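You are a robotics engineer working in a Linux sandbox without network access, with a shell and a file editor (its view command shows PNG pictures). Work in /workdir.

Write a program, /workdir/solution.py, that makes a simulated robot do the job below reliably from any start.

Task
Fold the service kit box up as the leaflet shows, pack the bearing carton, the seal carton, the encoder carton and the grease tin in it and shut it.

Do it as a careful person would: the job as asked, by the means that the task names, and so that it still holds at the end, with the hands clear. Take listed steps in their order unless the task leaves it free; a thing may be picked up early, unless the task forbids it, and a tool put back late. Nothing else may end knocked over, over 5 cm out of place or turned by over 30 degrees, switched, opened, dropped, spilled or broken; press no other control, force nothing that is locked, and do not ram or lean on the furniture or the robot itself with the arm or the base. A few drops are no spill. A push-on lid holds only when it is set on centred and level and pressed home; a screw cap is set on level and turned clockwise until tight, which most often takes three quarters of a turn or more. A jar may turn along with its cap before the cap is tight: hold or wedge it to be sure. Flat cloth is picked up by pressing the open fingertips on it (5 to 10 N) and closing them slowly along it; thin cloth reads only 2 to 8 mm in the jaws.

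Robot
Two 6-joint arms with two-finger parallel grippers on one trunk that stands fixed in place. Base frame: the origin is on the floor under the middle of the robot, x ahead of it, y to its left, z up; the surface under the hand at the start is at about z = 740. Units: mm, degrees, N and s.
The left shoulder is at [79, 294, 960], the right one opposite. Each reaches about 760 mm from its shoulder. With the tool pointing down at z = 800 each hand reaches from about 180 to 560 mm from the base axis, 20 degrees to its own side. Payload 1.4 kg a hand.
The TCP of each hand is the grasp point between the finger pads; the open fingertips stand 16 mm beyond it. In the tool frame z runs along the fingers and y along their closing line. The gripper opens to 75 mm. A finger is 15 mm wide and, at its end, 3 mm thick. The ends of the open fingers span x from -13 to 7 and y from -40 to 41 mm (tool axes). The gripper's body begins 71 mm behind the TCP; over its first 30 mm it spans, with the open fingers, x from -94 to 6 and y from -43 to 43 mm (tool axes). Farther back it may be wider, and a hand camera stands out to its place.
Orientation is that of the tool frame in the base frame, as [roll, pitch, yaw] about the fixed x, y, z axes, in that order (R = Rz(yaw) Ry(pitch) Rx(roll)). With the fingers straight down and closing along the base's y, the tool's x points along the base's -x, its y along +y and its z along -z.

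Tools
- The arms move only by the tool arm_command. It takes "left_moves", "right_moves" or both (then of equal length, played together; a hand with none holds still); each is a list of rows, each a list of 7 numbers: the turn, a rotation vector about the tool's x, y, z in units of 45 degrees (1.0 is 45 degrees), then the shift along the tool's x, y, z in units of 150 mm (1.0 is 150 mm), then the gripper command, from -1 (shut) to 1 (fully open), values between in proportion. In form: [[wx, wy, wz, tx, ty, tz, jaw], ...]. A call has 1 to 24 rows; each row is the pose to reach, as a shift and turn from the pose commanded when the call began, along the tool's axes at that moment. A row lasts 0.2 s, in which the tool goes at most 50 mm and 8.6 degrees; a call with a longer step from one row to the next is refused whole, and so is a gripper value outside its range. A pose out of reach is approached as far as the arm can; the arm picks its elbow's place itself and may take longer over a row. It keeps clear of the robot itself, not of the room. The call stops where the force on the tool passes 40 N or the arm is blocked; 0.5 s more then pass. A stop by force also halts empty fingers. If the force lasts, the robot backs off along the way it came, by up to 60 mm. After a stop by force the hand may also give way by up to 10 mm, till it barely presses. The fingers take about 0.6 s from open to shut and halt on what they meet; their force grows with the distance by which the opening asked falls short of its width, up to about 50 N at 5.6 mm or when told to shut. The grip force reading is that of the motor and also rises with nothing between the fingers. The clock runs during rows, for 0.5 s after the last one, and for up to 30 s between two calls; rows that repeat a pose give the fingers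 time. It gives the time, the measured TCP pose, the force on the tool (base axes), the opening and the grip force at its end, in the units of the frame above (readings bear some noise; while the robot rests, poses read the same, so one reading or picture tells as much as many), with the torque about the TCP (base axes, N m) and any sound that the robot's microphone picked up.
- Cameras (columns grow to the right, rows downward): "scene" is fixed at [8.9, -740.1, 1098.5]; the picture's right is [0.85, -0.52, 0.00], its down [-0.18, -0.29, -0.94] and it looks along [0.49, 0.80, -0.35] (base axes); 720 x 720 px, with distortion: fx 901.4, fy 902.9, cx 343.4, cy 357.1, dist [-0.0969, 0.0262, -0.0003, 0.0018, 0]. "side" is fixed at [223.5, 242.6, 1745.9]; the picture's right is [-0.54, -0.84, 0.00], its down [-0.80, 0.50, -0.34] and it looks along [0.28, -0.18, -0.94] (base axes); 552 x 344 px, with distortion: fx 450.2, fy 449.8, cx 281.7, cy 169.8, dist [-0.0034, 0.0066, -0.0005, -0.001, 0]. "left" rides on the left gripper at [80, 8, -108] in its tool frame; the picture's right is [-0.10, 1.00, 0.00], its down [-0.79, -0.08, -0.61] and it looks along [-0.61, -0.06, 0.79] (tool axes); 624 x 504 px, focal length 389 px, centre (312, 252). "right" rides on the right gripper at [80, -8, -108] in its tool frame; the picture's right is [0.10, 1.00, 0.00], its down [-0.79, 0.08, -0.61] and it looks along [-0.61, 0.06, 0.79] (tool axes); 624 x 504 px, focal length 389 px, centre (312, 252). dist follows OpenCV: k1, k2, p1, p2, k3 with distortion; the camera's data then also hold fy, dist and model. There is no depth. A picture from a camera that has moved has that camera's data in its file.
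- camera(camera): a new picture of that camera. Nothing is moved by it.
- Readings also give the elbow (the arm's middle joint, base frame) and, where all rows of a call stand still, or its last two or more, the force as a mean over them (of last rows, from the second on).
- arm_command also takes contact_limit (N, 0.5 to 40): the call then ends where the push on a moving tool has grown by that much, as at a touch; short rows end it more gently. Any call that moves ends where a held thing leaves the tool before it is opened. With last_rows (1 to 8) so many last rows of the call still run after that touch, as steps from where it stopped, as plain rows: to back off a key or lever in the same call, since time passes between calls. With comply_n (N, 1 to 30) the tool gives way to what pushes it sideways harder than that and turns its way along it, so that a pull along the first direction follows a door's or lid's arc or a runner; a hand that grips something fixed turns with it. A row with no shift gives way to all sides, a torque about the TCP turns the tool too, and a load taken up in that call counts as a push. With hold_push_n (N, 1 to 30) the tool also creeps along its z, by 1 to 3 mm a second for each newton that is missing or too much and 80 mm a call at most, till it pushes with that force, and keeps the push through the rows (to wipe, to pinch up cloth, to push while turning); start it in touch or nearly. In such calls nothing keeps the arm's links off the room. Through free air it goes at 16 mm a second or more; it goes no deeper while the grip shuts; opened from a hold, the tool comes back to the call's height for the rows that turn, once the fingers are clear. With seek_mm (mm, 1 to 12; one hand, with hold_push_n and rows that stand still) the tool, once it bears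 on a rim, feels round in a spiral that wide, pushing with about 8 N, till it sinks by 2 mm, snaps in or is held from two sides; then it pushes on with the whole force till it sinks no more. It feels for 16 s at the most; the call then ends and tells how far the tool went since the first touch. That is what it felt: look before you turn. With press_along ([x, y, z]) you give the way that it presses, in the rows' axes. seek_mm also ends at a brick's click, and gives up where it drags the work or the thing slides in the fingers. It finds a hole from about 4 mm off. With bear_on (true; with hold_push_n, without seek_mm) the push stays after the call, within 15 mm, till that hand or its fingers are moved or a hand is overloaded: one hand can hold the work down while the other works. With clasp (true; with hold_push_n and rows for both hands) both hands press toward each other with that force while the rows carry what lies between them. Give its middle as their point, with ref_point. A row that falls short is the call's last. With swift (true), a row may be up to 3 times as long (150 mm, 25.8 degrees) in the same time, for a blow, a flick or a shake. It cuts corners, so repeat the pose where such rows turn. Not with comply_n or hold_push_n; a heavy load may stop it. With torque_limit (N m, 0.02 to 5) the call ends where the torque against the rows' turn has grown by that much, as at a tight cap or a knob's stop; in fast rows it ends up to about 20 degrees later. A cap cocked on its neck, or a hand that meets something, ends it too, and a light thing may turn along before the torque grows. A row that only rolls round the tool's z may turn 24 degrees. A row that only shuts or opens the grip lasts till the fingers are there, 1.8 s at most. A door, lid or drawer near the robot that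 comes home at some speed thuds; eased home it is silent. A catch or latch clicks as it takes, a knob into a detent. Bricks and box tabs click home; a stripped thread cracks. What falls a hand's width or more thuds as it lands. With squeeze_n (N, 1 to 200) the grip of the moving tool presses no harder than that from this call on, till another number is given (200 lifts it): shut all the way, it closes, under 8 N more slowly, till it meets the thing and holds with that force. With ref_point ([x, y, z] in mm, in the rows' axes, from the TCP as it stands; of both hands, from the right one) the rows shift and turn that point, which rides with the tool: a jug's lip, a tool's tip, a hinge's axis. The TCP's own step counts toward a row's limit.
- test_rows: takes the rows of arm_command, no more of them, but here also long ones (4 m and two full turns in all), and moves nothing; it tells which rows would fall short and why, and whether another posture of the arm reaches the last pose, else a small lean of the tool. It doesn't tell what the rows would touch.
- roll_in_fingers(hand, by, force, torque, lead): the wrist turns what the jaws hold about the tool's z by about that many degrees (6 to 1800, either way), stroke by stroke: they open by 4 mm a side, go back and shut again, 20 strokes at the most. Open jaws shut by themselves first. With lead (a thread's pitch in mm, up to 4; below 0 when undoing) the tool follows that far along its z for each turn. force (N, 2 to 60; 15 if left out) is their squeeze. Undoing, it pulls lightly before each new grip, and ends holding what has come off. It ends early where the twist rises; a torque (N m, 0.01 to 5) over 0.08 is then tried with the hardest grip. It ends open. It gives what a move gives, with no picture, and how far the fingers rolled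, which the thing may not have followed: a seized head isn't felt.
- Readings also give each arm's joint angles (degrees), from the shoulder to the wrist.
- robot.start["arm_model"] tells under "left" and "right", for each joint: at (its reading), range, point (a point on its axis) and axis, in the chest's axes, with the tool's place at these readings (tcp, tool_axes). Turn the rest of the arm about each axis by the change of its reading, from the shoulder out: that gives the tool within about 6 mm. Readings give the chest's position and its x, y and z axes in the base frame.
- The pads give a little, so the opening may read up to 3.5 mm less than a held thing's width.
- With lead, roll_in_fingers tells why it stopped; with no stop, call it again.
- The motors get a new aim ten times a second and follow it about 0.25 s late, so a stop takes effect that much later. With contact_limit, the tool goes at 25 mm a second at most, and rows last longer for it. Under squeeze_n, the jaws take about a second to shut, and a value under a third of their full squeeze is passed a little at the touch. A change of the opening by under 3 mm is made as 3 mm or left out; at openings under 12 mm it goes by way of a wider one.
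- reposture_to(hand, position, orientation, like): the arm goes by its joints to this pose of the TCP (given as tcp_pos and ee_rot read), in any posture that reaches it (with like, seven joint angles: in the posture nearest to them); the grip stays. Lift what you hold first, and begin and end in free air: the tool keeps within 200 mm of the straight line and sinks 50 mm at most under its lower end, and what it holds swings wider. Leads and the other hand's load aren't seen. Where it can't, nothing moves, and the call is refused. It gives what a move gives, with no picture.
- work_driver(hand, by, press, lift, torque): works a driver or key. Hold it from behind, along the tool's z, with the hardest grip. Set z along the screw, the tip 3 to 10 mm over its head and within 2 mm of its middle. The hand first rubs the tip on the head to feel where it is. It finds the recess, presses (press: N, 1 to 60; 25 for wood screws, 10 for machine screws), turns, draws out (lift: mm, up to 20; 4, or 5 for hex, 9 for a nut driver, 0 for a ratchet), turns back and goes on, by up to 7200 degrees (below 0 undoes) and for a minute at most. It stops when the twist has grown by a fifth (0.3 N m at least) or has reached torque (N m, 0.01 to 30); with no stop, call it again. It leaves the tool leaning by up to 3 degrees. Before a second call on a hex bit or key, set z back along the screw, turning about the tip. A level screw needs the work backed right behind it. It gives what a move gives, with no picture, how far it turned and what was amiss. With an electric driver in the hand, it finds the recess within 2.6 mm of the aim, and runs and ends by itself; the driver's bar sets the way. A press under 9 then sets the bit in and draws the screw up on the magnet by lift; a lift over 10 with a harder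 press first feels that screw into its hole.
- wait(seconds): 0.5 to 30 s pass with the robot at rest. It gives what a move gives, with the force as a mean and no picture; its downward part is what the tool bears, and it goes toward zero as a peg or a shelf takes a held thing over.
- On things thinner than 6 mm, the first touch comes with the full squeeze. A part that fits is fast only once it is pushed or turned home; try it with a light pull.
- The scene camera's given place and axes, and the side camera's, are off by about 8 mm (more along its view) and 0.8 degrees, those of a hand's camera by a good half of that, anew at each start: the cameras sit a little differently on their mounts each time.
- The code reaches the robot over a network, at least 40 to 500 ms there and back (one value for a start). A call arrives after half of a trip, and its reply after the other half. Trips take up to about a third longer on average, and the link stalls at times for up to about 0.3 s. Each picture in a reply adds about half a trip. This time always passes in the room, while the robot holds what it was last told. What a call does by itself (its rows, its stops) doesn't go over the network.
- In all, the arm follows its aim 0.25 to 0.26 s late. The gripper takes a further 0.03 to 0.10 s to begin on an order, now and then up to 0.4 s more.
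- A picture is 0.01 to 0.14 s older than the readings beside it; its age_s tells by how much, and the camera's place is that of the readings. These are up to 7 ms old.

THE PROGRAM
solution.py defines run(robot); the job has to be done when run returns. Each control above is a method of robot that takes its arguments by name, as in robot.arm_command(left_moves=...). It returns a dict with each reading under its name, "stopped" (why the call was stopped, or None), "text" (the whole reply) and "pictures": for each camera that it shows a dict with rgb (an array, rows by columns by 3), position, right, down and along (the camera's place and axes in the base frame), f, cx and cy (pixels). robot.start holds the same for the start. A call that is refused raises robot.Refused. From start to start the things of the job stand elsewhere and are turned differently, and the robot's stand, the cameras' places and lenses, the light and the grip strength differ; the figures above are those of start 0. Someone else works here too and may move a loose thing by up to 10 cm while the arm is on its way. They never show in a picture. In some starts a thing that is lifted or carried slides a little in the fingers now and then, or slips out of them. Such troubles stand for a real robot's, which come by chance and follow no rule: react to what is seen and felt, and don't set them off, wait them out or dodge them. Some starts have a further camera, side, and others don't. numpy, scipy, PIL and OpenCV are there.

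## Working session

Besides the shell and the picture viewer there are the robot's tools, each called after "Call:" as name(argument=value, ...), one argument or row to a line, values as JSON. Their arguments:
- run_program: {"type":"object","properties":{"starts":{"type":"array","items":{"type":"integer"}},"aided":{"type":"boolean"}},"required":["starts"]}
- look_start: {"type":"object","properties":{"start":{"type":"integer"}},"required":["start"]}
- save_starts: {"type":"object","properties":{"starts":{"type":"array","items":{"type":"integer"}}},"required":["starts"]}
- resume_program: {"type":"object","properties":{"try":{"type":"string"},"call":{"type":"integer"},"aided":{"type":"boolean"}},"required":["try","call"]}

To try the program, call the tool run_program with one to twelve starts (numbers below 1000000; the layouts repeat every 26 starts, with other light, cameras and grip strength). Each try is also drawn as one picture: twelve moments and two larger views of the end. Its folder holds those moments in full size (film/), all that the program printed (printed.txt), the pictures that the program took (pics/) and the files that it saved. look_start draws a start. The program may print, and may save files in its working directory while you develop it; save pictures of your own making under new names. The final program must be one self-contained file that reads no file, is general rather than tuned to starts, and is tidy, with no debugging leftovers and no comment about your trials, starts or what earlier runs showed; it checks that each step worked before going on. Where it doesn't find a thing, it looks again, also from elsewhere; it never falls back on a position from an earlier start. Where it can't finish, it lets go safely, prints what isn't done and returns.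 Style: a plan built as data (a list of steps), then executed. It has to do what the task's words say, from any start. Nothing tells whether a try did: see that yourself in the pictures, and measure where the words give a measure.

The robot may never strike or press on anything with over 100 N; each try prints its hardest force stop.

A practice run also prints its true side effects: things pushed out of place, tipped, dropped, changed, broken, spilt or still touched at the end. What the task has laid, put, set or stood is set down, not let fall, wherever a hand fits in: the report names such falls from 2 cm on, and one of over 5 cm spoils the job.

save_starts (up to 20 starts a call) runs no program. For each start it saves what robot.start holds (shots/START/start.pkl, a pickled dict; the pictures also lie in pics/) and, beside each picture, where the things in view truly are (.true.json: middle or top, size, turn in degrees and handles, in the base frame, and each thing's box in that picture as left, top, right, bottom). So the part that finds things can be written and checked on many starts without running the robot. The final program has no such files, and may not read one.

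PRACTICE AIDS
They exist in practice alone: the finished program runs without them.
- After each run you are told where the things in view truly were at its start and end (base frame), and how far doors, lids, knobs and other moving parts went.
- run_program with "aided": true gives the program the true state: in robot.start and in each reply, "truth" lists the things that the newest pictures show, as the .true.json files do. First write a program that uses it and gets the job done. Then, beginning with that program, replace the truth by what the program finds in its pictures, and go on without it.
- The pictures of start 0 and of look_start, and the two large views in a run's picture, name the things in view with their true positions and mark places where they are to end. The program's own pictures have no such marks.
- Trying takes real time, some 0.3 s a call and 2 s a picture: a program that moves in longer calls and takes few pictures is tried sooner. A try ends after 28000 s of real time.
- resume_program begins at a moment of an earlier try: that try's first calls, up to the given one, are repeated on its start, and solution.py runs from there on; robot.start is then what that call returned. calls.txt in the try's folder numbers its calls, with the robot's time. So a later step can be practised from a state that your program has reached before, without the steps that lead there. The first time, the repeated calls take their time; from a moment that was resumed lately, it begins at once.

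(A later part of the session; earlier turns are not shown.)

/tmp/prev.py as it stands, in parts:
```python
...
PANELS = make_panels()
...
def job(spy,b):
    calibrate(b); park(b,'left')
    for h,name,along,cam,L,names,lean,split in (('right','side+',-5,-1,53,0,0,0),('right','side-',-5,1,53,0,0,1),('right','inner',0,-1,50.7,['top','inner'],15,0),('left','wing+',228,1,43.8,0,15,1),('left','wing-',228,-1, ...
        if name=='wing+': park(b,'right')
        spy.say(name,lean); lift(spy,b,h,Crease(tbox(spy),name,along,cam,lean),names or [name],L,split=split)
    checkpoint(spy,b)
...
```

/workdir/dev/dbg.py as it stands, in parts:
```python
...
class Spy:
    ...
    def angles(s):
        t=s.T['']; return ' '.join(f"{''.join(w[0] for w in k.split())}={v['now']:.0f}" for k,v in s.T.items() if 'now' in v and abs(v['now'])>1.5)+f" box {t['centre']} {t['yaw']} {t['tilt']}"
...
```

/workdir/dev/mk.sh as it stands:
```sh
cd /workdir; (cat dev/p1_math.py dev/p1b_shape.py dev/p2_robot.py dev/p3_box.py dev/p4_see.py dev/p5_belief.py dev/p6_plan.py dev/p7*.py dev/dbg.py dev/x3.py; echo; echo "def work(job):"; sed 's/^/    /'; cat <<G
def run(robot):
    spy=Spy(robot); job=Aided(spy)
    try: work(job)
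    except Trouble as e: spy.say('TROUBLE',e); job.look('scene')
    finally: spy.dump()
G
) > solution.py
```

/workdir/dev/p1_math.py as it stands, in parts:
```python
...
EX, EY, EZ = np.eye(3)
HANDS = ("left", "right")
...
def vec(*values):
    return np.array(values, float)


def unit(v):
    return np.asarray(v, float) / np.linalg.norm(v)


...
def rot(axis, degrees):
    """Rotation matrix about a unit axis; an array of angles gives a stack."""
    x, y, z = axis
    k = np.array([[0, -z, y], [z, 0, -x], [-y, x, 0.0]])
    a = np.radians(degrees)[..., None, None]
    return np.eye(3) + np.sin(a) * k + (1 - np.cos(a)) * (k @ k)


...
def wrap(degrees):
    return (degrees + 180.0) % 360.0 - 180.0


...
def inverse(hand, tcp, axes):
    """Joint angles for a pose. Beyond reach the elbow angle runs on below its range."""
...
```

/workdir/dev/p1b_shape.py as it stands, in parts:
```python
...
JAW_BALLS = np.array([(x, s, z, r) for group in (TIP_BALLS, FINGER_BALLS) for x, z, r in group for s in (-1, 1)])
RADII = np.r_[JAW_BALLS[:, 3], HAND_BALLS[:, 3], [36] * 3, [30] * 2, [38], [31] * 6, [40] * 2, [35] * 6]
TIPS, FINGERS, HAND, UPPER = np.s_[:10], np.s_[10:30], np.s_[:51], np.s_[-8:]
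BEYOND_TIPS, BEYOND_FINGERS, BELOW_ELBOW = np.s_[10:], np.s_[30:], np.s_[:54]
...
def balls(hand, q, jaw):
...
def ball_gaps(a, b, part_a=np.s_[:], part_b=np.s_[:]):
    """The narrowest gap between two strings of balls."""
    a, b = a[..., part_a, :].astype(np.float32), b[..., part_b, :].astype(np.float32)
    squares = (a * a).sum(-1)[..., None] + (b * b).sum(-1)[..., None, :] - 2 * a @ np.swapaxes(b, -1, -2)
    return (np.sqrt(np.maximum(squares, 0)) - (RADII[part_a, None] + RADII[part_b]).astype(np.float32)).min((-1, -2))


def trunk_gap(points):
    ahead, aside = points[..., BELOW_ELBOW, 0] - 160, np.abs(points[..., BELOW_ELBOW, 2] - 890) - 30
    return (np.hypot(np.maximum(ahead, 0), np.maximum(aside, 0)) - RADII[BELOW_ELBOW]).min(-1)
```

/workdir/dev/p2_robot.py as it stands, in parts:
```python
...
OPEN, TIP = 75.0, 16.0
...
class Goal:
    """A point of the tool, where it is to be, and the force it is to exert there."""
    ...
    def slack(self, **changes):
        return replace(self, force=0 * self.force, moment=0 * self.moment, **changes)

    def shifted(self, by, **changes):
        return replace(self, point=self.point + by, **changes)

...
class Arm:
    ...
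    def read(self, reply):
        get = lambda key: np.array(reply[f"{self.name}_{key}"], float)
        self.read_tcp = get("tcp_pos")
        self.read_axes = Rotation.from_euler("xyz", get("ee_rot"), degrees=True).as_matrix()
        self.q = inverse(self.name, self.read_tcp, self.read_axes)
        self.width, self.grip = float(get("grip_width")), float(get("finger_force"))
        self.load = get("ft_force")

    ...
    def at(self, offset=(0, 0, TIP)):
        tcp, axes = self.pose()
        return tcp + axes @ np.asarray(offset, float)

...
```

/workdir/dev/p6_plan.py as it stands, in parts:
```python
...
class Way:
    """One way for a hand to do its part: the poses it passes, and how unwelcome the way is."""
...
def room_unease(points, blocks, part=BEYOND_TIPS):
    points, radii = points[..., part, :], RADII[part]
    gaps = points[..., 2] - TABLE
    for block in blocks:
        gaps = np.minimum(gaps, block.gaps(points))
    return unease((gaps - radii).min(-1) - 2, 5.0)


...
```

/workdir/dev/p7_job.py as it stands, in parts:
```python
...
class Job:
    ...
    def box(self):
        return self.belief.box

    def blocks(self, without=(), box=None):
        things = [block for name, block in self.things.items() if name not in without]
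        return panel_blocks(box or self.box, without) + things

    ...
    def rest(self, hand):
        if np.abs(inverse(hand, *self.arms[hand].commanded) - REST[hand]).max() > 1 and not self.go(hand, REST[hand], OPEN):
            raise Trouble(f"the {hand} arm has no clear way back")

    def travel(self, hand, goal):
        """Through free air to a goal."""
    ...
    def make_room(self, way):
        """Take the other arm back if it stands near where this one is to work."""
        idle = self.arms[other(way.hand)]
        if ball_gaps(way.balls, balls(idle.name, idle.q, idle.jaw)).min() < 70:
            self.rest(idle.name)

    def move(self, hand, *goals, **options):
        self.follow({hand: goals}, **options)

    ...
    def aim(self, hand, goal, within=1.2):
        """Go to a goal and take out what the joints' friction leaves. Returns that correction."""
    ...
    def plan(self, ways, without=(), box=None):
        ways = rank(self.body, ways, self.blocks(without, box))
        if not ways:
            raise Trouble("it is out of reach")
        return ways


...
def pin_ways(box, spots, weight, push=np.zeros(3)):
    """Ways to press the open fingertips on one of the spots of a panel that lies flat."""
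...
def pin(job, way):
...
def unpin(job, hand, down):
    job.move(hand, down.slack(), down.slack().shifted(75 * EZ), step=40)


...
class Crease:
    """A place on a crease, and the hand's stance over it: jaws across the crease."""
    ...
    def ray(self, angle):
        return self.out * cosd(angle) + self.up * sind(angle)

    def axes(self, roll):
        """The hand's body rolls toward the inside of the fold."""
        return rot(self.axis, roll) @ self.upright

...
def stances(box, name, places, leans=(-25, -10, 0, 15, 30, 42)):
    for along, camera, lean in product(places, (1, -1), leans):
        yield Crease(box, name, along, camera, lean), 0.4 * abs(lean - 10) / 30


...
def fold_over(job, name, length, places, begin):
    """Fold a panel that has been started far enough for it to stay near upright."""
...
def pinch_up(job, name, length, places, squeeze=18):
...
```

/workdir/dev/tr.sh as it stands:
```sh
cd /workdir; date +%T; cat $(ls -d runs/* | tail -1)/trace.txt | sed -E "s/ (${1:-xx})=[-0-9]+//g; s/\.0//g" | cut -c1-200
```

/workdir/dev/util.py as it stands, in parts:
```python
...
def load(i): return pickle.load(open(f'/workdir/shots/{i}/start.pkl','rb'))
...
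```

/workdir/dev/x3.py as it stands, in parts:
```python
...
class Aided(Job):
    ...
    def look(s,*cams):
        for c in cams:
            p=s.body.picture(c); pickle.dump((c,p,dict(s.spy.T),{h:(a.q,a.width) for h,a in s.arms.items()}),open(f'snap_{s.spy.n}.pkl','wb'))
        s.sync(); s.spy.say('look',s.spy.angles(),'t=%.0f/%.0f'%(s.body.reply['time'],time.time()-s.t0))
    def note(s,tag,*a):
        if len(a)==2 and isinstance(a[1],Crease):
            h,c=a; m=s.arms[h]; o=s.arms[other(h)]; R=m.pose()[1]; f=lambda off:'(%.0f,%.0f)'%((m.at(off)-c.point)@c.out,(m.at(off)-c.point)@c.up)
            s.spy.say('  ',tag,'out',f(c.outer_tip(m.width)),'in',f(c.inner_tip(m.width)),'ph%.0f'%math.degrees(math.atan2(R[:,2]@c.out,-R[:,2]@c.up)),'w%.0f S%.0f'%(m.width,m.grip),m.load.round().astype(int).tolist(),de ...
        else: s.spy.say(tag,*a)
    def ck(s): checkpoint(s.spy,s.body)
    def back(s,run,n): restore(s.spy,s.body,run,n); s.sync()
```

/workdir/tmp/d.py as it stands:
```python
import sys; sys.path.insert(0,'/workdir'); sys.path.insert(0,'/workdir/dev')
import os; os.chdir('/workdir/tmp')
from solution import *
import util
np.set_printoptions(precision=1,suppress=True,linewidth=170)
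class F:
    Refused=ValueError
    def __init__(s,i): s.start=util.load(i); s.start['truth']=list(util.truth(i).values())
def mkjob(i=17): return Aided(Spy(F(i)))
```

Call:
resume_program(
  try="044_start17",
  call=206,
  aided=true,
)

```text
start 17: the program ran to its end; ended at 393 s after 155 calls; force stops 0; side effects: none; picture: runs/049_start17/film.png
truly, at the start (base frame, mm): service kit box middle [391.0, -77.0, 741.0], turned 0.0 degrees; bearing carton middle [302.0, -438.0, 748.0], turned 109.0 degrees; service kit box inside top [391.0, -75.0, 743.0], turned 0.0 degrees; seal carton middle [438.0, -441.0, 748.0], turned -105.0 degrees; encoder carton middle [551.0, 367.0, 749.0], turned 67.0 degrees; grease tin middle [265.0, 311.0, 749.0], turned 45.0 degrees; service kit box left back ear middle [273.0, 31.0, 741.0], turned to 0.0 degrees (shut 90.0, open 0.0); service kit box left lid wing middle [284.0, 138.0, 741.0], turned to 0.0 degrees (shut 90.0, open 0.0); service kit box back wall middle [391.0, 31.0, 741.0], turned to -0.0 degrees (shut 90.0, open 0.0); service kit box left side middle [272.0, -76.0, 741.0], turned to 0.0 degrees (shut 90.0, open 0.0); service kit box lid middle [391.0, 134.0, 741.0], turned to 0.0 degrees (shut 90.0, open 0.0); service kit box left front ear middle [272.0, -184.0, 741.0], turned to -0.0 degrees (shut 90.0, open 0.0); service kit box front wall middle [390.0, -185.0, 741.0], turned to -0.0 degrees (shut 90.0, open 0.0); service kit box wall top middle [390.0, -215.0, 741.0], turned to -0.0 degrees (shut 90.0, open 0.0); service kit box inner wall middle [390.0, -244.0, 741.0], turned to -0.0 degrees (shut 90.0, open 0.0); service kit box lid flap middle [391.0, 233.0, 741.0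], turned to 0.0 degrees (shut 90.0, open 0.0)
truly, at the end (base frame, mm): service kit box middle [392.0, -79.0, 741.0], turned 5.0 degrees; bearing carton middle [302.0, -438.0, 748.0], turned 109.0 degrees; service kit box inside top [392.0, -78.0, 743.0], turned 5.0 degrees; seal carton middle [438.0, -441.0, 748.0], turned -105.0 degrees; encoder carton middle [551.0, 367.0, 749.0], turned 67.0 degrees; grease tin middle [265.0, 311.0, 749.0], turned 45.0 degrees; service kit box wall top middle [399.0, -157.0, 795.0], turned to 80.6 degrees (shut 90.0, open 0.0); service kit box lid flap middle [364.0, 229.0, 742.0], turned to 0.1 degrees (shut 90.0, open 0.0); service kit box front wall middle [399.0, -161.0, 768.0], turned to 89.5 degrees (shut 90.0, open 0.0); service kit box inner wall middle [398.0, -154.0, 769.0], turned to 98.5 degrees (shut 90.0, open 0.0); service kit box lid middle [373.0, 131.0, 742.0], turned to -0.1 degrees (shut 90.0, open 0.0); service kit box left side middle [300.0, -88.0, 768.0], turned to 88.9 degrees (shut 90.0, open 0.0); service kit box left lid wing middle [265.0, 125.0, 742.0], turned to 0.1 degrees (shut 90.0, open 0.0); service kit box right lid wing middle [479.0, 144.0, 742.0], turned to 0.2 degrees (shut 90.0, open 0.0); service kit box right side middle [483.0, -71.0, 768.0], turned to 88.9 degrees (shut 90.0, open 0.0); service kit box back wall middle [382.0, 29.0, 742.0], turned to 0.1 degrees (shut 90.0, open 0.0)
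truly, parts that move: service kit box left back ear turns from 90 (shut) to 0 (open) degrees: 0 at the start, 0 to 0 on the way, 0 at the end; service kit box left lid wing turns from 90 (shut) to 0 (open) degrees: 0 at the start, 0 to 0.1 on the way, 0.1 at the end; service kit box back wall turns from 90 (shut) to 0 (open) degrees: -0 at the start, -0 to 0.1 on the way, 0.1 at the end; service kit box left side turns from 90 (shut) to 0 (open) degrees: 0 at the start, 0 to 88.9 on the way, 88.9 at the end; service kit box lid turns from 90 (shut) to 0 (open) degrees: 0 at the start, -0.1 to 0 on the way, -0.1 at the end; service kit box left front ear turns from 90 (shut) to 0 (open) degrees: -0 at the start, -0 to -0 on the way, -0 at the end; service kit box front wall turns from 90 (shut) to 0 (open) degrees: -0 at the start, -0 to 89.5 on the way, 89.5 at the end; service kit box wall top turns from 90 (shut) to 0 (open) degrees: -0 at the start, -0 to 80.6 on the way, 80.6 at the end
```

```bash
cd /workdir; cat > tmp/e.py <<'E'
from d import *
import collections
T=pickle.load(open('/workdir/runs/049_start17/tests.pkl','rb')); why=collections.Counter()
print(T[0][2][:300])
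for Q,jaw,t in T:
    m=re.search(r'\(row (\d+): ([^;]*); short by ([\d.]+)',t); why[m[2][:40] if m else 'ok']+=1
    if m and 'body' in m[2] and int(m[1])>1:
        q=Q[int(m[1])-1]; b=balls('left',q,vec(jaw)[0])
        g=np.hypot(np.maximum(b[:54,0]-160,0),np.maximum(np.abs(b[:54,2]-890)-30,0))-RADII[:54]
        if g.min()>12:
            k=np.argmin(b[:54,0]-RADII[:54]); print(q.round(),'gap %.0f'%g.min(),g.argmin(),'| nearest',k,b[k].round(),round(b[k,0]-RADII[k]),'self %.0f'%ball_gaps(b,b,HAND,UPPER))
print(why)
E
cd tmp; python3 e.py | head -60
```

```text
left hand would fall short: row 15, 16, 17, 18, 19, 20, 21, 22, 23, 24 (row 15: the arm would meet the robot's body; short by 7.0 mm and 0.0 degrees; no clear posture reaches the last pose from here)
[-42.  24. 143.  10.  15.  39.] gap 40 47 | nearest 14 [180. 140. 786.] 170 self 136
[-16.  13. 156.   8.  28.  58.] gap 34 36 | nearest 14 [179. 215. 800.] 169 self 108
[  0.  39. 140.  11.  24.  35.] gap 42 47 | nearest 47 [178. 350. 799.] 156 self 138
[-61.  44.  91.  54.   6.  53.] gap 25 22 | nearest 22 [182. -68. 835.] 174 self 163
[-45.  46. 114.  28. -11. -35.] gap 19 47 | nearest 47 [177.  93. 823.] 155 self 179
[-37.  32. 128.  34. -20. -77.] gap 18 47 | nearest 47 [185.  78. 828.] 163 self 176
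[-38.  26. 139.  11.  42.  62.] gap 13 22 | nearest 0 [166.  86. 749.] 164 self 174
[-58.  31. 130.   1.   2.  -1.] gap 16 47 | nearest 47 [168. 121. 823.] 146 self 177
[-68.  53.  89.  52. -10.  34.] gap 20 48 | nearest 22 [171. -82. 765.] 163 self 165
[ -5.  26. 152. -16.  15. -28.] gap 18 47 | nearest 47 [178. 219. 824.] 156 self 128
[  6.  28. 145.  29.  30.  91.] gap 45 22 | nearest 0 [167. 261. 737.] 165 self 130
[-41.  45. 116.  46.  16. -98.] gap 30 47 | nearest 1 [153.  90. 740.] 151 self 169
[-15.  34. 137.  37.  34.  89.] gap 28 22 | nearest 0 [155. 207. 746.] 153 self 151
[ -6.  22. 146.  27.  34.  62.] gap 26 47 | nearest 2 [172. 212. 773.] 169 self 128
[-41.  38. 119.  37. -22. -65.] gap 20 47 | nearest 47 [183.  69. 825.] 161 self 175
[-19.  15. 151.  18.  29.  65.] gap 29 22 | nearest 14 [178. 214. 809.] 168 self 119
[-37.  30. 156. -16.  17.  71.] gap 15 53 | nearest 22 [162. 115. 764.] 154 self 136
[-57.  44. 129.  34. -12.  65.] gap 12 44 | nearest 22 [136. 128. 745.] 128 self 176
[-56.  46. 102.  42.  17.  73.] gap 35 30 | nearest 22 [176. -26. 805.] 168 self 172
[-47.  30. 137.   0.  22.  81.] gap 40 30 | nearest 22 [178.  45. 793.] 170 self 183
[-27.  34. 154. -17.  27.  23.] gap 32 53 | nearest 47 [155. 279. 777.] 133 self 142
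[-54.  28. 142. -19.  15.  16.] gap 21 53 | nearest 53 [202. 101. 961.] 164 self 173
[-24.  37. 148. -28.  23. -21.] gap 52 47 | nearest 47 [168. 187. 787.] 146 self 162
[-45.  41. 133.  -2.  38.  90.] gap 56 30 | nearest 22 [167.  41. 776.] 159 self 183
[-67.  66.  66.  78. -12.  74.] gap 39 30 | nearest 22 [175. -42. 791.] 167 self 140
[-63.  42. 103.  42.  -6.  44.] gap 38 30 | nearest 22 [186. -44. 793.] 178 self 172
[-23.  30. 142.  -5.  26. -15.] gap 13 47 | nearest 47 [179. 199. 831.] 157 self 132
[-45.  39. 143.  16. -33. -77.] gap 18 44 | nearest 47 [108. 134. 759.] 86 self 153
[-42.  31. 144.   0.  -7.  12.] gap 15 47 | nearest 47 [172. 242. 825.] 150 self 115
[-56.  27. 126.  26.  -3.  49.] gap 30 30 | nearest 22 [187.  20. 807.] 179 self 177
[ -51.   44.  119.   43.  -11. -112.] gap 53 47 | nearest 47 [175. -13. 786.] 153 self 171
[-34.  12. 164. -29.  23.  23.] gap 26 53 | nearest 53 [185. 216. 978.] 147 self 108
[-24.  16. 157.  -5.  21.  30.] gap 18 47 | nearest 47 [172. 298. 822.] 150 self 110
[-37.  31. 139.  10.  23.  25.] gap 30 47 | nearest 2 [171. 121. 728.] 168 self 130
[-54.  27. 141. -14. -11.  -3.] gap 30 53 | nearest 47 [171. 150. 808.] 149 self 169
[-55.  30. 121.  44. -10.  51.] gap 27 30 | nearest 22 [181.  66. 809.] 173 self 158
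[ -47.   22.  152.   -5.  -33. -100.] gap 17 44 | nearest 47 [178.  52. 798.] 156 self 142
[-10.  23. 153.   6.  40.  73.] gap 41 22 | nearest 14 [182. 219. 782.] 172 self 121
[-26.   5. 149.  28.  -1. 102.] gap 19 30 | nearest 22 [179. 208. 838.] 171 self 115
[-41.  38. 135.  33. -10.  51.] gap 47 43 | nearest 22 [175. 150. 754.] 167 self 135
[-54.  12. 143.   5.  -1.  53.] gap 21 30 | nearest 53 [ 199.  112. 1021.] 161 self 163
[-42.  45. 123.  28.  30.  70.] gap 60 30 | nearest 0 [168. 117. 697.] 166 self 180
[-49.  17. 133.  27.   2.  71.] gap 24 30 | nearest 22 [184.  69. 836.] 176 self 178
[ 11.  24. 137.  48.   9. -59.] gap 18 15 | nearest 1 [167. 272. 797.] 165 self 109
[-47.  46. 117.  47.   2.  60.] gap 63 33 | nearest 22 [175.  83. 771.] 167 self 168
[-52.  42. 121.   9.  28.  77.] gap 52 30 | nearest 22 [173. -10. 781.] 165 self 184
[-49.  33. 130.  24. -35. -89.] gap 54 44 | nearest 47 [175.  46. 785.] 153 self 181
[-56.  32. 117.  37.   3.  46.] gap 26 30 | nearest 22 [181.   2. 815.] 173 self 175
[-53.  40. 113.  32.  18.  78.] gap 35 30 | nearest 22 [177.  -2. 805.] 169 self 178
[-36.  30. 148.  15. -13.  58.] gap 32 43 | nearest 22 [174. 179. 752.] 166 self 126
[-22.  25. 135.  42.  10. -77.] gap 25 15 | nearest 1 [165. 187. 780.] 163 self 144
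[ -7.  26. 159.  -5.  38.  76.] gap 39 30 | nearest 14 [177. 234. 762.] 167 self 109
[-54.  31. 117.  38.   9.  67.] gap 21 30 | nearest 22 [177.  14. 832.] 169 self 174
[  0.  39. 144.  21.  26.  81.] gap 64 30 | nearest 0 [150. 257. 705.] 148 self 143
[-49.  43. 123.   3.   3. -90.] gap 24 47 | nearest 47 [184. -41. 821.] 162 self 183
[-36.  33. 154. -24.  34.  99.] gap 21 53 | nearest 22 [161. 110. 773.] 153 self 151
[-18.  29. 162. -18.  26. 103.] gap 18 53 | nearest 22 [160. 182. 767.] 152 self 110
[-58.  34. 122.  14.   7.  68.] gap 33 30 | nearest 22 [179. -20. 796.] 171 self 183
[-22.   6. 168. -24.  32.  86.] gap 21 30 | nearest 53 [185. 250. 986.] 147 self 89
```

```bash
cd /workdir; cat > tmp/e.py <<'E'
from d import *
T=pickle.load(open('/workdir/runs/049_start17/tests.pkl','rb'))
for front in (160,172,180):
  A=[];B=[]
  def gap(q,jaw):
    b=balls('left',q,vec(jaw)[0])[:54]; r=RADII[:54]
    fr=np.where(np.arange(54)<30,front,160)
    return (np.hypot(np.maximum(b[:,0]-fr,0),np.maximum(b[:,2]-920,0))-r).min()
  for Q,jaw,t in T:
    m=re.search(r'\(row (\d+): ([^;]*); short by ([\d.]+)',t)
    if m and 'body' in m[2] and int(m[1])>1: A.append(gap(Q[int(m[1])-1],jaw)); B.append(gap(Q[int(m[1])-2],jaw))
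  print(front,len(A),np.percentile(A,[0,10,50,90,97,100]),np.percentile(B,[0,10,50,90]))
E
cd tmp; python3 e.py
```

```text
160 141 [-38.  -22.   -4.1   9.4  17.3  20.8] [-35.  -22.    0.1  15.4]
172 141 [-38.  -22.   -7.    0.8   5.5   8.8] [-35.  -22.   -2.    6.8]
180 141 [-38.  -22.   -9.9  -2.4   1.3   5.1] [-35.  -22.   -6.3   3.6]
```

```bash
cd /workdir; python3 - <<'E'
s=open('dev/p1b_shape.py').read()
a=s.index("def trunk_gap")
s=s[:a]+'''def trunk_gap(points):
    """The gap to the space that the robot keeps free round its stand."""
    front = np.where(np.arange(len(RADII)) < len(JAW_BALLS), 176, 160)[BELOW_ELBOW]
    ahead, above = points[..., BELOW_ELBOW, 0] - front, points[..., BELOW_ELBOW, 2] - 920
    return (np.hypot(np.maximum(ahead, 0), np.maximum(above, 0)) - RADII[BELOW_ELBOW]).min(-1)
'''
open('dev/p1b_shape.py','w').write(s)
E
cat > tmp/body.txt <<'E'
job.back('044',206)
for n,L,P in (('wing+',43.8,(205,228,250)),('wing-',43.8,(205,228,250)),('flap',44.4,(-30,0,30))):
    pinch_up(job,n,L,P)
    if n=='flap': job.ck()
    fold_over(job,n,L,P,job.box.angles[n])
job.rest('left'); job.look('scene')
job.ck()
E
bash dev/mk.sh < tmp/body.txt; python3 dev/fake.py 17 044 206
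```

```text
206 pinch wing+ left (250, -1, 0) 1.9
247 fold wing+ left (250, -1, 0) 0.3
259 pinch wing- left (205, 1, 0) 3.4
300 fold wing- left (205, 1, 15) 0.3
312 pinch flap left (30, -1, 15) 0.4
358 CHECKPOINT 358
358 fold flap left (30, -1, 15) 0.1
372 CHECKPOINT 372
 3 s
```

Call:
resume_program(
  try="044_start17",
  call=206,
  aided=true,
)

```text
start 17: the program ran to its end; ended at 426 s after 35 calls; force stops 0; side effects: none; picture: runs/050_start17/film.png
truly, at the start (base frame, mm): service kit box middle [391.0, -77.0, 741.0], turned 0.0 degrees; bearing carton middle [302.0, -438.0, 748.0], turned 109.0 degrees; service kit box inside top [391.0, -75.0, 743.0], turned 0.0 degrees; seal carton middle [438.0, -441.0, 748.0], turned -105.0 degrees; encoder carton middle [551.0, 367.0, 749.0], turned 67.0 degrees; grease tin middle [265.0, 311.0, 749.0], turned 45.0 degrees; service kit box left back ear middle [273.0, 31.0, 741.0], turned to 0.0 degrees (shut 90.0, open 0.0); service kit box left lid wing middle [284.0, 138.0, 741.0], turned to 0.0 degrees (shut 90.0, open 0.0); service kit box back wall middle [391.0, 31.0, 741.0], turned to -0.0 degrees (shut 90.0, open 0.0); service kit box left side middle [272.0, -76.0, 741.0], turned to 0.0 degrees (shut 90.0, open 0.0); service kit box lid middle [391.0, 134.0, 741.0], turned to 0.0 degrees (shut 90.0, open 0.0); service kit box left front ear middle [272.0, -184.0, 741.0], turned to -0.0 degrees (shut 90.0, open 0.0); service kit box front wall middle [390.0, -185.0, 741.0], turned to -0.0 degrees (shut 90.0, open 0.0); service kit box wall top middle [390.0, -215.0, 741.0], turned to -0.0 degrees (shut 90.0, open 0.0); service kit box inner wall middle [390.0, -244.0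, 741.0], turned to -0.0 degrees (shut 90.0, open 0.0); service kit box lid flap middle [391.0, 233.0, 741.0], turned to 0.0 degrees (shut 90.0, open 0.0)
truly, at the end (base frame, mm): service kit box middle [388.0, -83.0, 742.0], turned 7.0 degrees; bearing carton middle [302.0, -438.0, 748.0], turned 109.0 degrees; service kit box inside top [388.0, -81.0, 743.0], turned 7.0 degrees; seal carton middle [438.0, -441.0, 748.0], turned -105.0 degrees; encoder carton middle [551.0, 367.0, 749.0], turned 67.0 degrees; grease tin middle [265.0, 311.0, 749.0], turned 45.0 degrees; service kit box right lid wing middle [455.0, 141.0, 761.0], turned to 76.1 degrees (shut 90.0, open 0.0); service kit box lid middle [364.0, 127.0, 741.0], turned to 0.0 degrees (shut 90.0, open 0.0); service kit box lid flap middle [352.0, 225.0, 742.0], turned to 0.4 degrees (shut 90.0, open 0.0); service kit box right back ear middle [441.0, 8.0, 769.0], turned to 78.9 degrees (shut 90.0, open 0.0); service kit box back wall middle [376.0, 25.0, 742.0], turned to -0.0 degrees (shut 90.0, open 0.0); service kit box left lid wing middle [257.0, 118.0, 742.0], turned to 0.1 degrees (shut 90.0, open 0.0); service kit box left back ear middle [316.0, -7.0, 769.0], turned to 79.4 degrees (shut 90.0, open 0.0); service kit box right side middle [479.0, -72.0, 768.0], turned to 88.8 degrees (shut 90.0, open 0.0); service kit box wall top middle [397.0, -161.0, 795.0], turned to 80.6 degrees (shut 90.0, open 0.0); service kit box front wall middle [397.0, -164.0, 768.0], turned to 89.5 degrees (shut 90.0, open 0.0)
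truly, parts that move: service kit box left back ear turns from 90 (shut) to 0 (open) degrees: 0 at the start, 0 to 79.5 on the way, 79.4 at the end; service kit box left lid wing turns from 90 (shut) to 0 (open) degrees: 0 at the start, 0 to 0.1 on the way, 0.1 at the end; service kit box back wall turns from 90 (shut) to 0 (open) degrees: -0 at the start, -0.1 to 0.1 on the way, -0 at the end; service kit box left side turns from 90 (shut) to 0 (open) degrees: 0 at the start, 0 to 88.9 on the way, 88.8 at the end; service kit box lid turns from 90 (shut) to 0 (open) degrees: 0 at the start, -0.1 to 0.1 on the way, 0 at the end; service kit box left front ear turns from 90 (shut) to 0 (open) degrees: -0 at the start, -0 to -0 on the way, -0 at the end; service kit box front wall turns from 90 (shut) to 0 (open) degrees: -0 at the start, -0 to 89.5 on the way, 89.5 at the end; service kit box wall top turns from 90 (shut) to 0 (open) degrees: -0 at the start, -0 to 80.6 on the way, 80.6 at the end
```

```bash
cd /workdir; bash dev/tr.sh 'lbe|rbe|ls|rs|lfe|rfe|fw|wt|iw' | tail -n +8
```

```text
224    roll out (14,23) in (-11,-3) ph46 w36 S7 [5, 4, 14] 108mm 22° | [1, 0, 1] rlw=78 [391, -80, 742] 5
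226 look rlw=39 box [390, -81, 742] 6 0 t=401/14
226 fold wing+ left (250, -1, 0) 0.4
228 look rlw=39 box [390, -81, 742] 6 0 t=402/15
233    touch out (29,-2) in (-25,-2) ph0 w54 S3 [4, -3, 8] 26mm 3° | [0, 2, 0] rlw=53 [391, -81, 742] 6
234    roll out (13,-5) in (-26,-4) ph-1 w39 S2 [-1, 1, 18] 52mm 6° | [0, 0, 0] rlw=72 [391, -81, 742] 6
235    roll out (-2,1) in (-22,-4) ph13 w21 S4 [4, -1, 14] 62mm 11° | [1, 1, 0] rlw=104 [390, -81, 742] 6
236    roll out (-8,5) in (-24,-4) ph29 w18 S0 [4, -1, 11] 76mm 14° | [0, 1, 0] rlw=120 [390, -81, 742] 6
238    roll out (-17,8) in (-29,-4) ph44 w17 S0 [4, 2, 11] 74mm 15° | [1, 1, 0] rlw=130 [388, -82, 742] 7
240 look rlw=76 box [388, -83, 742] 7 0 t=425/26
240 TROUBLE it is out of reach
241 look rlw=76 box [388, -83, 742] 7 0 t=425/28
```

```bash
cd /workdir; cat >> dev/p7_job.py <<'E'


# --------------------------------------------------------- sliding the box

def slide(job, centre, yaw, spots=((0, 0), (0, -25), (0, 25))):
    """Press the open fingertips on the box's floor and take it along."""
    box, goal = job.box, replace(job.box, centre=np.asarray(centre, float), yaw=yaw)
    turn = rot(EZ, wrap(yaw - box.yaw))
    ways = pin_ways(box, spots, 12)
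    for way in ways:
        down, _, above = way.goals
        there = replace(down, point=goal.at(*way.detail), axes=turn @ down.axes)
        way.goals = [down, there, there.slack().shifted(75 * EZ), above]
    way = min(job.plan(ways, PANELS), key=lambda w: w.cost + room_unease(balls(w.hand, inverse(w.hand, w.goals[0].tcp, w.goals[0].axes), OPEN), job.blocks()))
    hand, arm, there = way.hand, job.arms[way.hand], way.goals[1]
    job.note("slide", hand, way.detail, "%.1f" % way.cost)
    job.make_room(way)
    down = pin(job, way)
    there = there.shifted(turn @ (down.point - way.goals[0].point))
    drag = 4.5 * unit(there.point - down.point)
    told = replace(there, force=there.force + drag)
    job.move(hand, replace(down, force=told.force), told, step=15, turn=3)
    for _ in range(2):
        miss = (there.point - arm.at(there.offset)) * (1, 1, 0)
        if np.linalg.norm(miss) > 4:
            told = told.shifted(miss)
            job.move(hand, told, step=15)
    unpin(job, hand, replace(there, point=arm.at(there.offset)))
    job.look(hand)
E
cat > tmp/body.txt <<'E'
job.back('044',206)
for n,L,P in (('wing+',43.8,(205,228,250)),('wing-',43.8,(205,228,250)),('flap',44.4,(-30,0,30))):
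    pinch_up(job,n,L,P)
    if n=='flap': job.ck()
    fold_over(job,n,L,P,job.box.angles[n])
    if n=='wing+': slide(job,(405,-85),0)
job.rest('left'); job.look('scene')
job.ck()
E
bash dev/mk.sh < tmp/body.txt; python3 dev/fake.py 17 044 206
```

```text
206 pinch wing+ left (250, -1, 0) 1.9
247 fold wing+ left (250, -1, 0) 0.3
259 slide right (0, 0) 0.1
265 pinch wing- left (205, 1, 0) 3.4
307 fold wing- left (205, 1, 15) 0.3
319 pinch flap left (30, -1, 15) 0.4
365 CHECKPOINT 365
365 fold flap left (30, -1, 15) 0.1
379 CHECKPOINT 379
 4 s
```

Call:
resume_program(
  try="044_start17",
  call=206,
  aided=true,
)

```text
start 17: the program ran to its end; ended at 437 s after 42 calls; force stops 0; side effects: none; picture: runs/051_start17/film.png
truly, at the start (base frame, mm): service kit box middle [391.0, -77.0, 741.0], turned 0.0 degrees; bearing carton middle [302.0, -438.0, 748.0], turned 109.0 degrees; service kit box inside top [391.0, -75.0, 743.0], turned 0.0 degrees; seal carton middle [438.0, -441.0, 748.0], turned -105.0 degrees; encoder carton middle [551.0, 367.0, 749.0], turned 67.0 degrees; grease tin middle [265.0, 311.0, 749.0], turned 45.0 degrees; service kit box left back ear middle [273.0, 31.0, 741.0], turned to 0.0 degrees (shut 90.0, open 0.0); service kit box left lid wing middle [284.0, 138.0, 741.0], turned to 0.0 degrees (shut 90.0, open 0.0); service kit box back wall middle [391.0, 31.0, 741.0], turned to -0.0 degrees (shut 90.0, open 0.0); service kit box left side middle [272.0, -76.0, 741.0], turned to 0.0 degrees (shut 90.0, open 0.0); service kit box lid middle [391.0, 134.0, 741.0], turned to 0.0 degrees (shut 90.0, open 0.0); service kit box left front ear middle [272.0, -184.0, 741.0], turned to -0.0 degrees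 (shut 90.0, open 0.0); service kit box front wall middle [390.0, -185.0, 741.0], turned to -0.0 degrees (shut 90.0, open 0.0); service kit box wall top middle [390.0, -215.0, 741.0], turned to -0.0 degrees (shut 90.0, open 0.0); service kit box inner wall middle [390.0, -244.0, 741.0], turned to -0.0 degrees (shut 90.0, open 0.0); service kit box lid flap middle [391.0, 233.0, 741.0], turned to 0.0 degrees (shut 90.0, open 0.0)
truly, at the end (base frame, mm): service kit box middle [390.0, -89.0, 741.0], turned 8.0 degrees; bearing carton middle [302.0, -438.0, 748.0], turned 109.0 degrees; service kit box inside top [390.0, -87.0, 743.0], turned 8.0 degrees; seal carton middle [438.0, -441.0, 748.0], turned -105.0 degrees; encoder carton middle [551.0, 367.0, 749.0], turned 67.0 degrees; grease tin middle [265.0, 311.0, 749.0], turned 45.0 degrees; service kit box wall top middle [402.0, -166.0, 795.0], turned to 80.6 degrees (shut 90.0, open 0.0); service kit box right lid wing middle [451.0, 137.0, 761.0], turned to 70.4 degrees (shut 90.0, open 0.0); service kit box inner wall middle [401.0, -163.0, 770.0], turned to 98.5 degrees (shut 90.0, open 0.0); service kit box front wall middle [402.0, -170.0, 768.0], turned to 89.5 degrees (shut 90.0, open 0.0); service kit box right side middle [481.0, -75.0, 768.0], turned to 88.8 degrees (shut 90.0, open 0.0); service kit box left side middle [299.0, -102.0, 768.0], turned to 88.8 degrees (shut 90.0, open 0.0); service kit box right back ear middle [440.0, 3.0, 769.0], turned to 78.9 degrees (shut 90.0, open 0.0); service kit box left back ear middle [315.0, -15.0, 769.0], turned to 79.3 degrees (shut 90.0, open 0.0); service kit box lid middle [359.0, 120.0, 742.0], turned to -0.0 degrees (shut 90.0, open 0.0); service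 kit box back wall middle [374.0, 18.0, 742.0], turned to 0.0 degrees (shut 90.0, open 0.0)
truly, parts that move: service kit box left back ear turns from 90 (shut) to 0 (open) degrees: 0 at the start, 0 to 79.5 on the way, 79.3 at the end; service kit box left lid wing turns from 90 (shut) to 0 (open) degrees: 0 at the start, 0 to 0.1 on the way, 0.1 at the end; service kit box back wall turns from 90 (shut) to 0 (open) degrees: -0 at the start, -0.1 to 0.1 on the way, 0 at the end; service kit box left side turns from 90 (shut) to 0 (open) degrees: 0 at the start, 0 to 88.9 on the way, 88.8 at the end; service kit box lid turns from 90 (shut) to 0 (open) degrees: 0 at the start, -0.1 to 0.1 on the way, -0 at the end; service kit box left front ear turns from 90 (shut) to 0 (open) degrees: -0 at the start, -0 to -0 on the way, -0 at the end; service kit box front wall turns from 90 (shut) to 0 (open) degrees: -0 at the start, -0 to 89.5 on the way, 89.5 at the end; service kit box wall top turns from 90 (shut) to 0 (open) degrees: -0 at the start, -0 to 80.6 on the way, 80.6 at the end
```

```bash
cd /workdir; bash dev/tr.sh 'lbe|rbe|ls|rs|lfe|rfe|fw|wt|iw' | tail -n +16
```

```text
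238    roll out (-14,8) in (-27,-4) ph45 w18 S0 [5, 1, 12] 75mm 15° | [0, 1, 0] rlw=121 [382, -87, 742] 8
240 look rlw=71 box [382, -88, 742] 8 0 t=426/29
240 slide right (0, 0) 0.1
247 look rlw=70 box [390, -89, 741] 8 0 t=436/34
247 TROUBLE it is out of reach
248 look rlw=70 box [390, -89, 741] 8 0 t=436/36
```

```bash
cd /workdir; cat > dev/lg.py <<'E'
import sys,pickle,glob,numpy as np
L=pickle.load(open(glob.glob(f'/workdir/runs/{sys.argv[1]}_*')[0]+'/log.pkl','rb')); h=sys.argv[2]
for n,name,r,p in L:
    if int(sys.argv[3])<=n<=int(sys.argv[4]) and h+'_tcp_pos' in r:
        t=[x for x in r.get('truth') or [] if x['name']=='service kit box']
        print(n,round(r['time'],1),r[h+'_tcp_pos'],r[h+'_ee_rot'],r[h+'_ft_force'],r[h+'_wrist_torque'],r[h+'_grip_width'],(t[0]['centre'],t[0]['yaw']) if t else '')
E
python3 dev/lg.py 051 right 240 247
```

```text
241 429.3 [384.9, -98.0, 831.4] [178.8, 14.7, -96.1] [-4.0, -1.6, 0.4] [-0.1, 0.08, -0.1] 74.9 ([382.0, -88.0, 742.0], 8.0)
242 431.3 [382.1, -98.2, 757.7] [178.8, 14.3, -95.8] [0.7, 0.6, 15.3] [-0.05, -0.17, 0.03] 74.9 ([382.0, -88.0, 741.0], 8.0)
243 433.0 [389.1, -97.1, 758.8] [177.4, 14.6, -102.4] [-8.0, 1.0, 16.7] [-0.16, -0.52, 0.02] 74.2 ([383.0, -88.0, 741.0], 8.0)
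244 433.9 [395.5, -97.3, 760.0] [175.7, 13.4, -103.3] [-11.2, 0.0, 14.7] [-0.02, -0.47, 0.05] 74.2 ([387.0, -88.0, 741.0], 8.0)
245 434.7 [400.7, -97.2, 761.0] [174.6, 12.7, -103.8] [-10.9, 0.6, 16.3] [-0.13, -0.41, -0.04] 74.2 ([390.0, -89.0, 741.0], 8.0)
246 435.9 [396.7, -104.1, 829.5] [178.5, 14.7, -103.5] [4.1, 2.3, -1.3] [0.12, -0.04, -0.01] 74.9 ([390.0, -89.0, 741.0], 8.0)
```

```bash
cd /workdir; python3 - <<'E'
s=open('dev/p7_job.py').read()
s=s[:s.index("def slide(")]+'''def wall_grip(box, name, stance, jaw):
    """Fingers on both faces of a standing wall."""
    crease, angle = Crease(box, name, *stance), min(box.angles[name], 90)
    return Goal(crease.point + 24 * crease.ray(angle), crease.axes(angle - 90), jaw, vec(0, 0, TIP))


def slide(job, centre, yaw):
    """Take the box by a side wall and slide it over the table."""
    box, goal, ways = job.box, replace(job.box, centre=np.asarray(centre, float), yaw=yaw), []
    for name, hand in product([n for n in ("side+", "side-") if box.angles[n] > 60], HANDS):
        for crease, cost in stances(box, name, (-35, 0, 35)):
            here, there = (wall_grip(b, name, crease.stance, 36) for b in (box, goal))
            ways.append(Way(hand, [here.shifted(60 * EZ), here], cost, (name, crease.stance)))
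            ways.append(Way(hand, [there.shifted(60 * EZ), there], cost, (name, crease.stance)))
    ends = {(w.hand, w.detail): w.cost for w in job.plan(ways[1::2], box=goal, without=("side+", "side-"))}
    way = min(job.plan(ways[::2], ("side+", "side-")), key=lambda w: w.cost + ends.get((w.hand, w.detail), 100))
    hand, arm = way.hand, job.arms[way.hand]
    job.note("slide", hand, way.detail, "%.1f" % way.cost)
    job.make_room(way)
    job.travel(hand, way.goals[0])
    job.look(hand)
    here, there = (wall_grip(b, *way.detail, 36) for b in (job.box, goal))
    shift = job.aim(hand, here.shifted(40 * EZ))
    job.move(hand, here.shifted(shift), step=20)
    job.move(hand, here.shifted(shift, jaw=0), hold=3, squeeze_n=35)
    there = there.shifted(arm.at() - here.point, jaw=0)
    job.move(hand, there, step=15, turn=3)
    there = there.shifted(job.aim(hand, there, 2.5), jaw=36)
    job.move(hand, there, there, there.shifted(60 * EZ))
    job.look(hand)
'''
open('dev/p7_job.py','w').write(s)
E
cat > tmp/body.txt <<'E'
job.back('044',206)
for n,L,P in (('wing+',43.8,(205,228,250)),('wing-',43.8,(205,228,250)),('flap',44.4,(-30,0,30))):
    pinch_up(job,n,L,P)
    if n=='flap': job.ck()
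    fold_over(job,n,L,P,job.box.angles[n])
    if n=='wing+': job.ck(); slide(job,(405,-85),0)
job.rest('left'); job.look('scene')
job.ck()
E
bash dev/mk.sh < tmp/body.txt; python3 dev/fake.py 17 044 206
```

```text
206 pinch wing+ left (250, -1, 0) 1.9
247 fold wing+ left (250, -1, 0) 0.3
259 CHECKPOINT 259
259 slide right ('side-', (0, -1, 15)) 0.1
268 pinch wing- left (205, 1, 0) 3.4
310 fold wing- left (205, 1, 15) 0.3
322 pinch flap left (30, -1, 15) 0.4
368 CHECKPOINT 368
368 fold flap left (30, -1, 15) 0.1
382 CHECKPOINT 382
 4 s
```

Call:
resume_program(
  try="044_start17",
  call=206,
  aided=true,
)

```text
start 17: the program ran to its end; ended at 580 s after 136 calls; force stops 0; side effects: none; picture: runs/052_start17/film.png
truly, at the start (base frame, mm): service kit box middle [391.0, -77.0, 741.0], turned 0.0 degrees; bearing carton middle [302.0, -438.0, 748.0], turned 109.0 degrees; service kit box inside top [391.0, -75.0, 743.0], turned 0.0 degrees; seal carton middle [438.0, -441.0, 748.0], turned -105.0 degrees; encoder carton middle [551.0, 367.0, 749.0], turned 67.0 degrees; grease tin middle [265.0, 311.0, 749.0], turned 45.0 degrees; service kit box left back ear middle [273.0, 31.0, 741.0], turned to 0.0 degrees (shut 90.0, open 0.0); service kit box left lid wing middle [284.0, 138.0, 741.0], turned to 0.0 degrees (shut 90.0, open 0.0); service kit box back wall middle [391.0, 31.0, 741.0], turned to -0.0 degrees (shut 90.0, open 0.0); service kit box left side middle [272.0, -76.0, 741.0], turned to 0.0 degrees (shut 90.0, open 0.0); service kit box lid middle [391.0, 134.0, 741.0], turned to 0.0 degrees (shut 90.0, open 0.0); service kit box left front ear middle [272.0, -184.0, 741.0], turned to -0.0 degrees (shut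 90.0, open 0.0); service kit box front wall middle [390.0, -185.0, 741.0], turned to -0.0 degrees (shut 90.0, open 0.0); service kit box wall top middle [390.0, -215.0, 741.0], turned to -0.0 degrees (shut 90.0, open 0.0); service kit box inner wall middle [390.0, -244.0, 741.0], turned to -0.0 degrees (shut 90.0, open 0.0); service kit box lid flap middle [391.0, 233.0, 741.0], turned to 0.0 degrees (shut 90.0, open 0.0)
truly, at the end (base frame, mm): service kit box middle [394.0, -99.0, 741.0], turned 1.0 degrees; bearing carton middle [302.0, -438.0, 748.0], turned 109.0 degrees; service kit box inside top [394.0, -97.0, 743.0], turned 1.0 degrees; seal carton middle [438.0, -441.0, 748.0], turned -105.0 degrees; encoder carton middle [551.0, 367.0, 749.0], turned 67.0 degrees; grease tin middle [265.0, 311.0, 749.0], turned 45.0 degrees; service kit box wall top middle [395.0, -177.0, 795.0], turned to 80.4 degrees (shut 90.0, open 0.0); service kit box lid flap middle [391.0, 197.0, 762.0], turned to 67.6 degrees (shut 90.0, open 0.0); service kit box front wall middle [395.0, -181.0, 768.0], turned to 89.5 degrees (shut 90.0, open 0.0); service kit box inner wall middle [395.0, -174.0, 770.0], turned to 98.7 degrees (shut 90.0, open 0.0); service kit box left lid wing middle [300.0, 115.0, 761.0], turned to 74.7 degrees (shut 90.0, open 0.0); service kit box left side middle [303.0, -100.0, 768.0], turned to 89.8 degrees (shut 90.0, open 0.0); service kit box lid middle [392.0, 112.0, 741.0], turned to -0.0 degrees (shut 90.0, open 0.0); service kit box right lid wing middle [487.0, 117.0, 760.0], turned to 67.4 degrees (shut 90.0, open 0.0); service kit box right side middle [486.0, -98.0, 768.0], turned to 88.7 degrees (shut 90.0, open 0.0); service kit box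 left back ear middle [331.0, -16.0, 768.0], turned to 78.7 degrees (shut 90.0, open 0.0)
truly, parts that move: service kit box left back ear turns from 90 (shut) to 0 (open) degrees: 0 at the start, 0 to 79.5 on the way, 78.7 at the end; service kit box left lid wing turns from 90 (shut) to 0 (open) degrees: 0 at the start, 0 to 127.9 on the way, 74.7 at the end; service kit box back wall turns from 90 (shut) to 0 (open) degrees: -0 at the start, -0.1 to 0.1 on the way, 0 at the end; service kit box left side turns from 90 (shut) to 0 (open) degrees: 0 at the start, 0 to 90 on the way, 89.8 at the end; service kit box lid turns from 90 (shut) to 0 (open) degrees: 0 at the start, -0.1 to 0.7 on the way, -0 at the end; service kit box left front ear turns from 90 (shut) to 0 (open) degrees: -0 at the start, -0 to 89.6 on the way, 89.6 at the end; service kit box front wall turns from 90 (shut) to 0 (open) degrees: -0 at the start, -0 to 89.5 on the way, 89.5 at the end; service kit box wall top turns from 90 (shut) to 0 (open) degrees: -0 at the start, -0 to 80.6 on the way, 80.4 at the end
```

```bash
cd /workdir; bash dev/tr.sh 'lbe|rbe|ls|rs|lfe|rfe|fw|wt|iw' | tail -n +16
```

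```text
237    roll out (-15,11) in (-30,-4) ph45 w21 S0 [5, 1, 12] 74mm 15° | [0, 0, 0] rlw=118 [381, -88, 742] 9
239 look rlw=68 box [380, -89, 742] 9 0 t=425/26
239 CHECKPOINT 239
239 slide right ('side-', (0, -1, 15)) 0.1
241 look rlw=68 box [380, -89, 742] 9 0 t=429/28
252 look rlw=68 box [402, -91, 742] 0 0 t=442/36
252 pinch wing- left (250, 1, 15) 1.4
254 look rlw=68 box [402, -91, 742] 0 0 t=444/37
259    touch out (46,-5) in (-18,-3) ph-2 w64 S7 [-2, 0, 10] 18mm 4° | [0, 0, -1] rlw=68 [401, -91, 742] 0
261    roll out (34,20) in (-1,-2) ph32 w42 S0 [0, -1, 19] 36mm 3° | [0, 0, 0] llw=13 rlw=68 [402, -91, 742] -1
263 look llw=13 rlw=68 box [402, -90, 741] 0 0 t=457/43
268    touch out (44,-5) in (-20,-3) ph-1 w64 S5 [-4, 0, 10] 18mm 4° | [0, 0, 0] llw=13 rlw=68 [401, -90, 742] 0
270    roll out (27,27) in (-2,-1) ph45 w40 S16 [7, -6, 16] 56mm 8° | [0, -1, -2] llw=60 rlw=68 [401, -90, 742] -1
272 look llw=28 rlw=68 box [401, -88, 741] 0 0 t=471/50
277    touch out (40,-4) in (-24,-3) ph-1 w64 S4 [-3, 1, 9] 19mm 3° | [0, -1, 0] llw=29 rlw=68 [400, -88, 742] 0
279    roll out (20,23) in (-3,-0) ph46 w33 S10 [4, -4, 15] 56mm 9° | [0, 0, -1] llw=85 rlw=68 [400, -88, 742] 0
281 look llw=42 rlw=68 box [400, -86, 741] 0 0 t=484/57
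281 fold wing- left (205, 1, 30) 0.8
284 look llw=42 rlw=68 box [400, -86, 741] 0 0 t=489/59
289    touch out (22,-3) in (-24,-2) ph-1 w45 S2 [1, 0, 4] 36mm 7° | [-1, 0, -1] llw=64 rlw=67 [399, -86, 742] 0
290    roll out (7,-5) in (-21,-4) ph-2 w28 S3 [2, -1, 13] 60mm 12° | [0, 1, 0] llw=82 rlw=67 [399, -86, 742] 0
291    roll out (0,2) in (-21,-2) ph13 w22 S7 [-2, -3, 12] 36mm 6° | [-2, 0, -2] llw=103 rlw=67 [399, -86, 742] 0
292    roll out (-5,8) in (-23,-2) ph30 w21 S0 [-4, -3, 12] 41mm 6° | [0, 0, 0] llw=117 rlw=67 [399, -86, 742] 0
294    roll out (-10,14) in (-24,-1) ph45 w20 S0 [-4, -3, 11] 50mm 9° | [0, 0, -1] llw=128 rlw=67 [399, -86, 742] 0
296 look llw=75 rlw=67 box [399, -85, 742] 0 0 t=512/70
296 pinch flap left (0, -1, 15) 0.4
298 look llw=75 rlw=67 box [399, -85, 742] 0 0 t=516/72
303    touch out (47,-3) in (-20,-3) ph-0 w67 S6 [-1, 2, 9] 28mm 4° | [1, 0, 1] llw=75 rlw=67 [399, -85, 742] 0
305    roll out (19,15) in (-15,-4) ph29 w39 S0 [0, -2, 21] 56mm 10° | [1, 0, 0] llw=75 rlw=67 [399, -84, 742] 0
307 look llw=75 rlw=67 box [399, -83, 741] 0 0 t=528/77
312    touch out (47,-3) in (-20,-3) ph-1 w67 S7 [0, 2, 10] 27mm 4° | [0, 0, -1] llw=75 rlw=67 [399, -83, 742] 0
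314    roll out (34,22) in (-9,-4) ph31 w49 S3 [1, 2, 21] 58mm 10° | [0, 0, 0] llw=75 lf=40 rlw=67 [399, -84, 742] 0
316 look llw=75 lf=17 rlw=67 box [399, -84, 741] 0 0 t=540/83
321    touch out (46,-3) in (-21,-3) ph-1 w67 S5 [1, 1, 10] 27mm 4° | [0, -1, 0] llw=75 lf=17 rlw=67 [399, -83, 742] 0
323    roll out (22,26) in (-5,-3) ph47 w39 S9 [3, 6, 19] 70mm 14° | [0, 0, 0] llw=75 lf=67 rlw=67 [398, -88, 742] 0
325 look llw=75 lf=34 rlw=67 box [398, -87, 741] 0 0 t=553/90
325 CHECKPOINT 325
325 fold flap left (0, -1, 15) 0.2
327 look llw=75 lf=34 rlw=67 box [398, -87, 741] 0 0 t=554/90
332    touch out (41,0) in (-16,-2) ph2 w58 S2 [2, 0, 7] 30mm 5° | [0, 0, 0] llw=75 lf=35 rlw=67 [398, -86, 741] 0
333    roll out (41,-1) in (-9,-3) ph3 w50 S8 [3, 1, 16] 53mm 9° | [1, 1, 1] llw=75 lf=36 rlw=67 [398, -87, 742] 0
334    roll out (31,9) in (-3,-2) ph18 w36 S11 [6, 1, 12] 45mm 9° | [0, 0, -1] llw=75 lf=52 rlw=67 [398, -90, 741] 1
335    roll out (9,18) in (-8,7) ph32 w21 S7 [2, 4, 15] 49mm 10° | [-1, 0, 0] llw=75 lf=86 rlw=67 [396, -95, 742] 0
336    ! stopped in row 2 (left hand): the held thing left the tool; the commanded pose is now the measured one
338    roll out (-6,7) in (-16,-2) ph44 w14 S0 [1, 6, 12] 48mm 8° | [1, 0, 0] llw=75 lf=116 rlw=67 [394, -99, 742] 1
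340 look llw=75 lf=68 rlw=67 box [394, -99, 741] 1 0 t=578/102
342 look llw=75 lf=68 rlw=67 box [394, -99, 741] 1 0 t=580/104
342 CHECKPOINT 342
```

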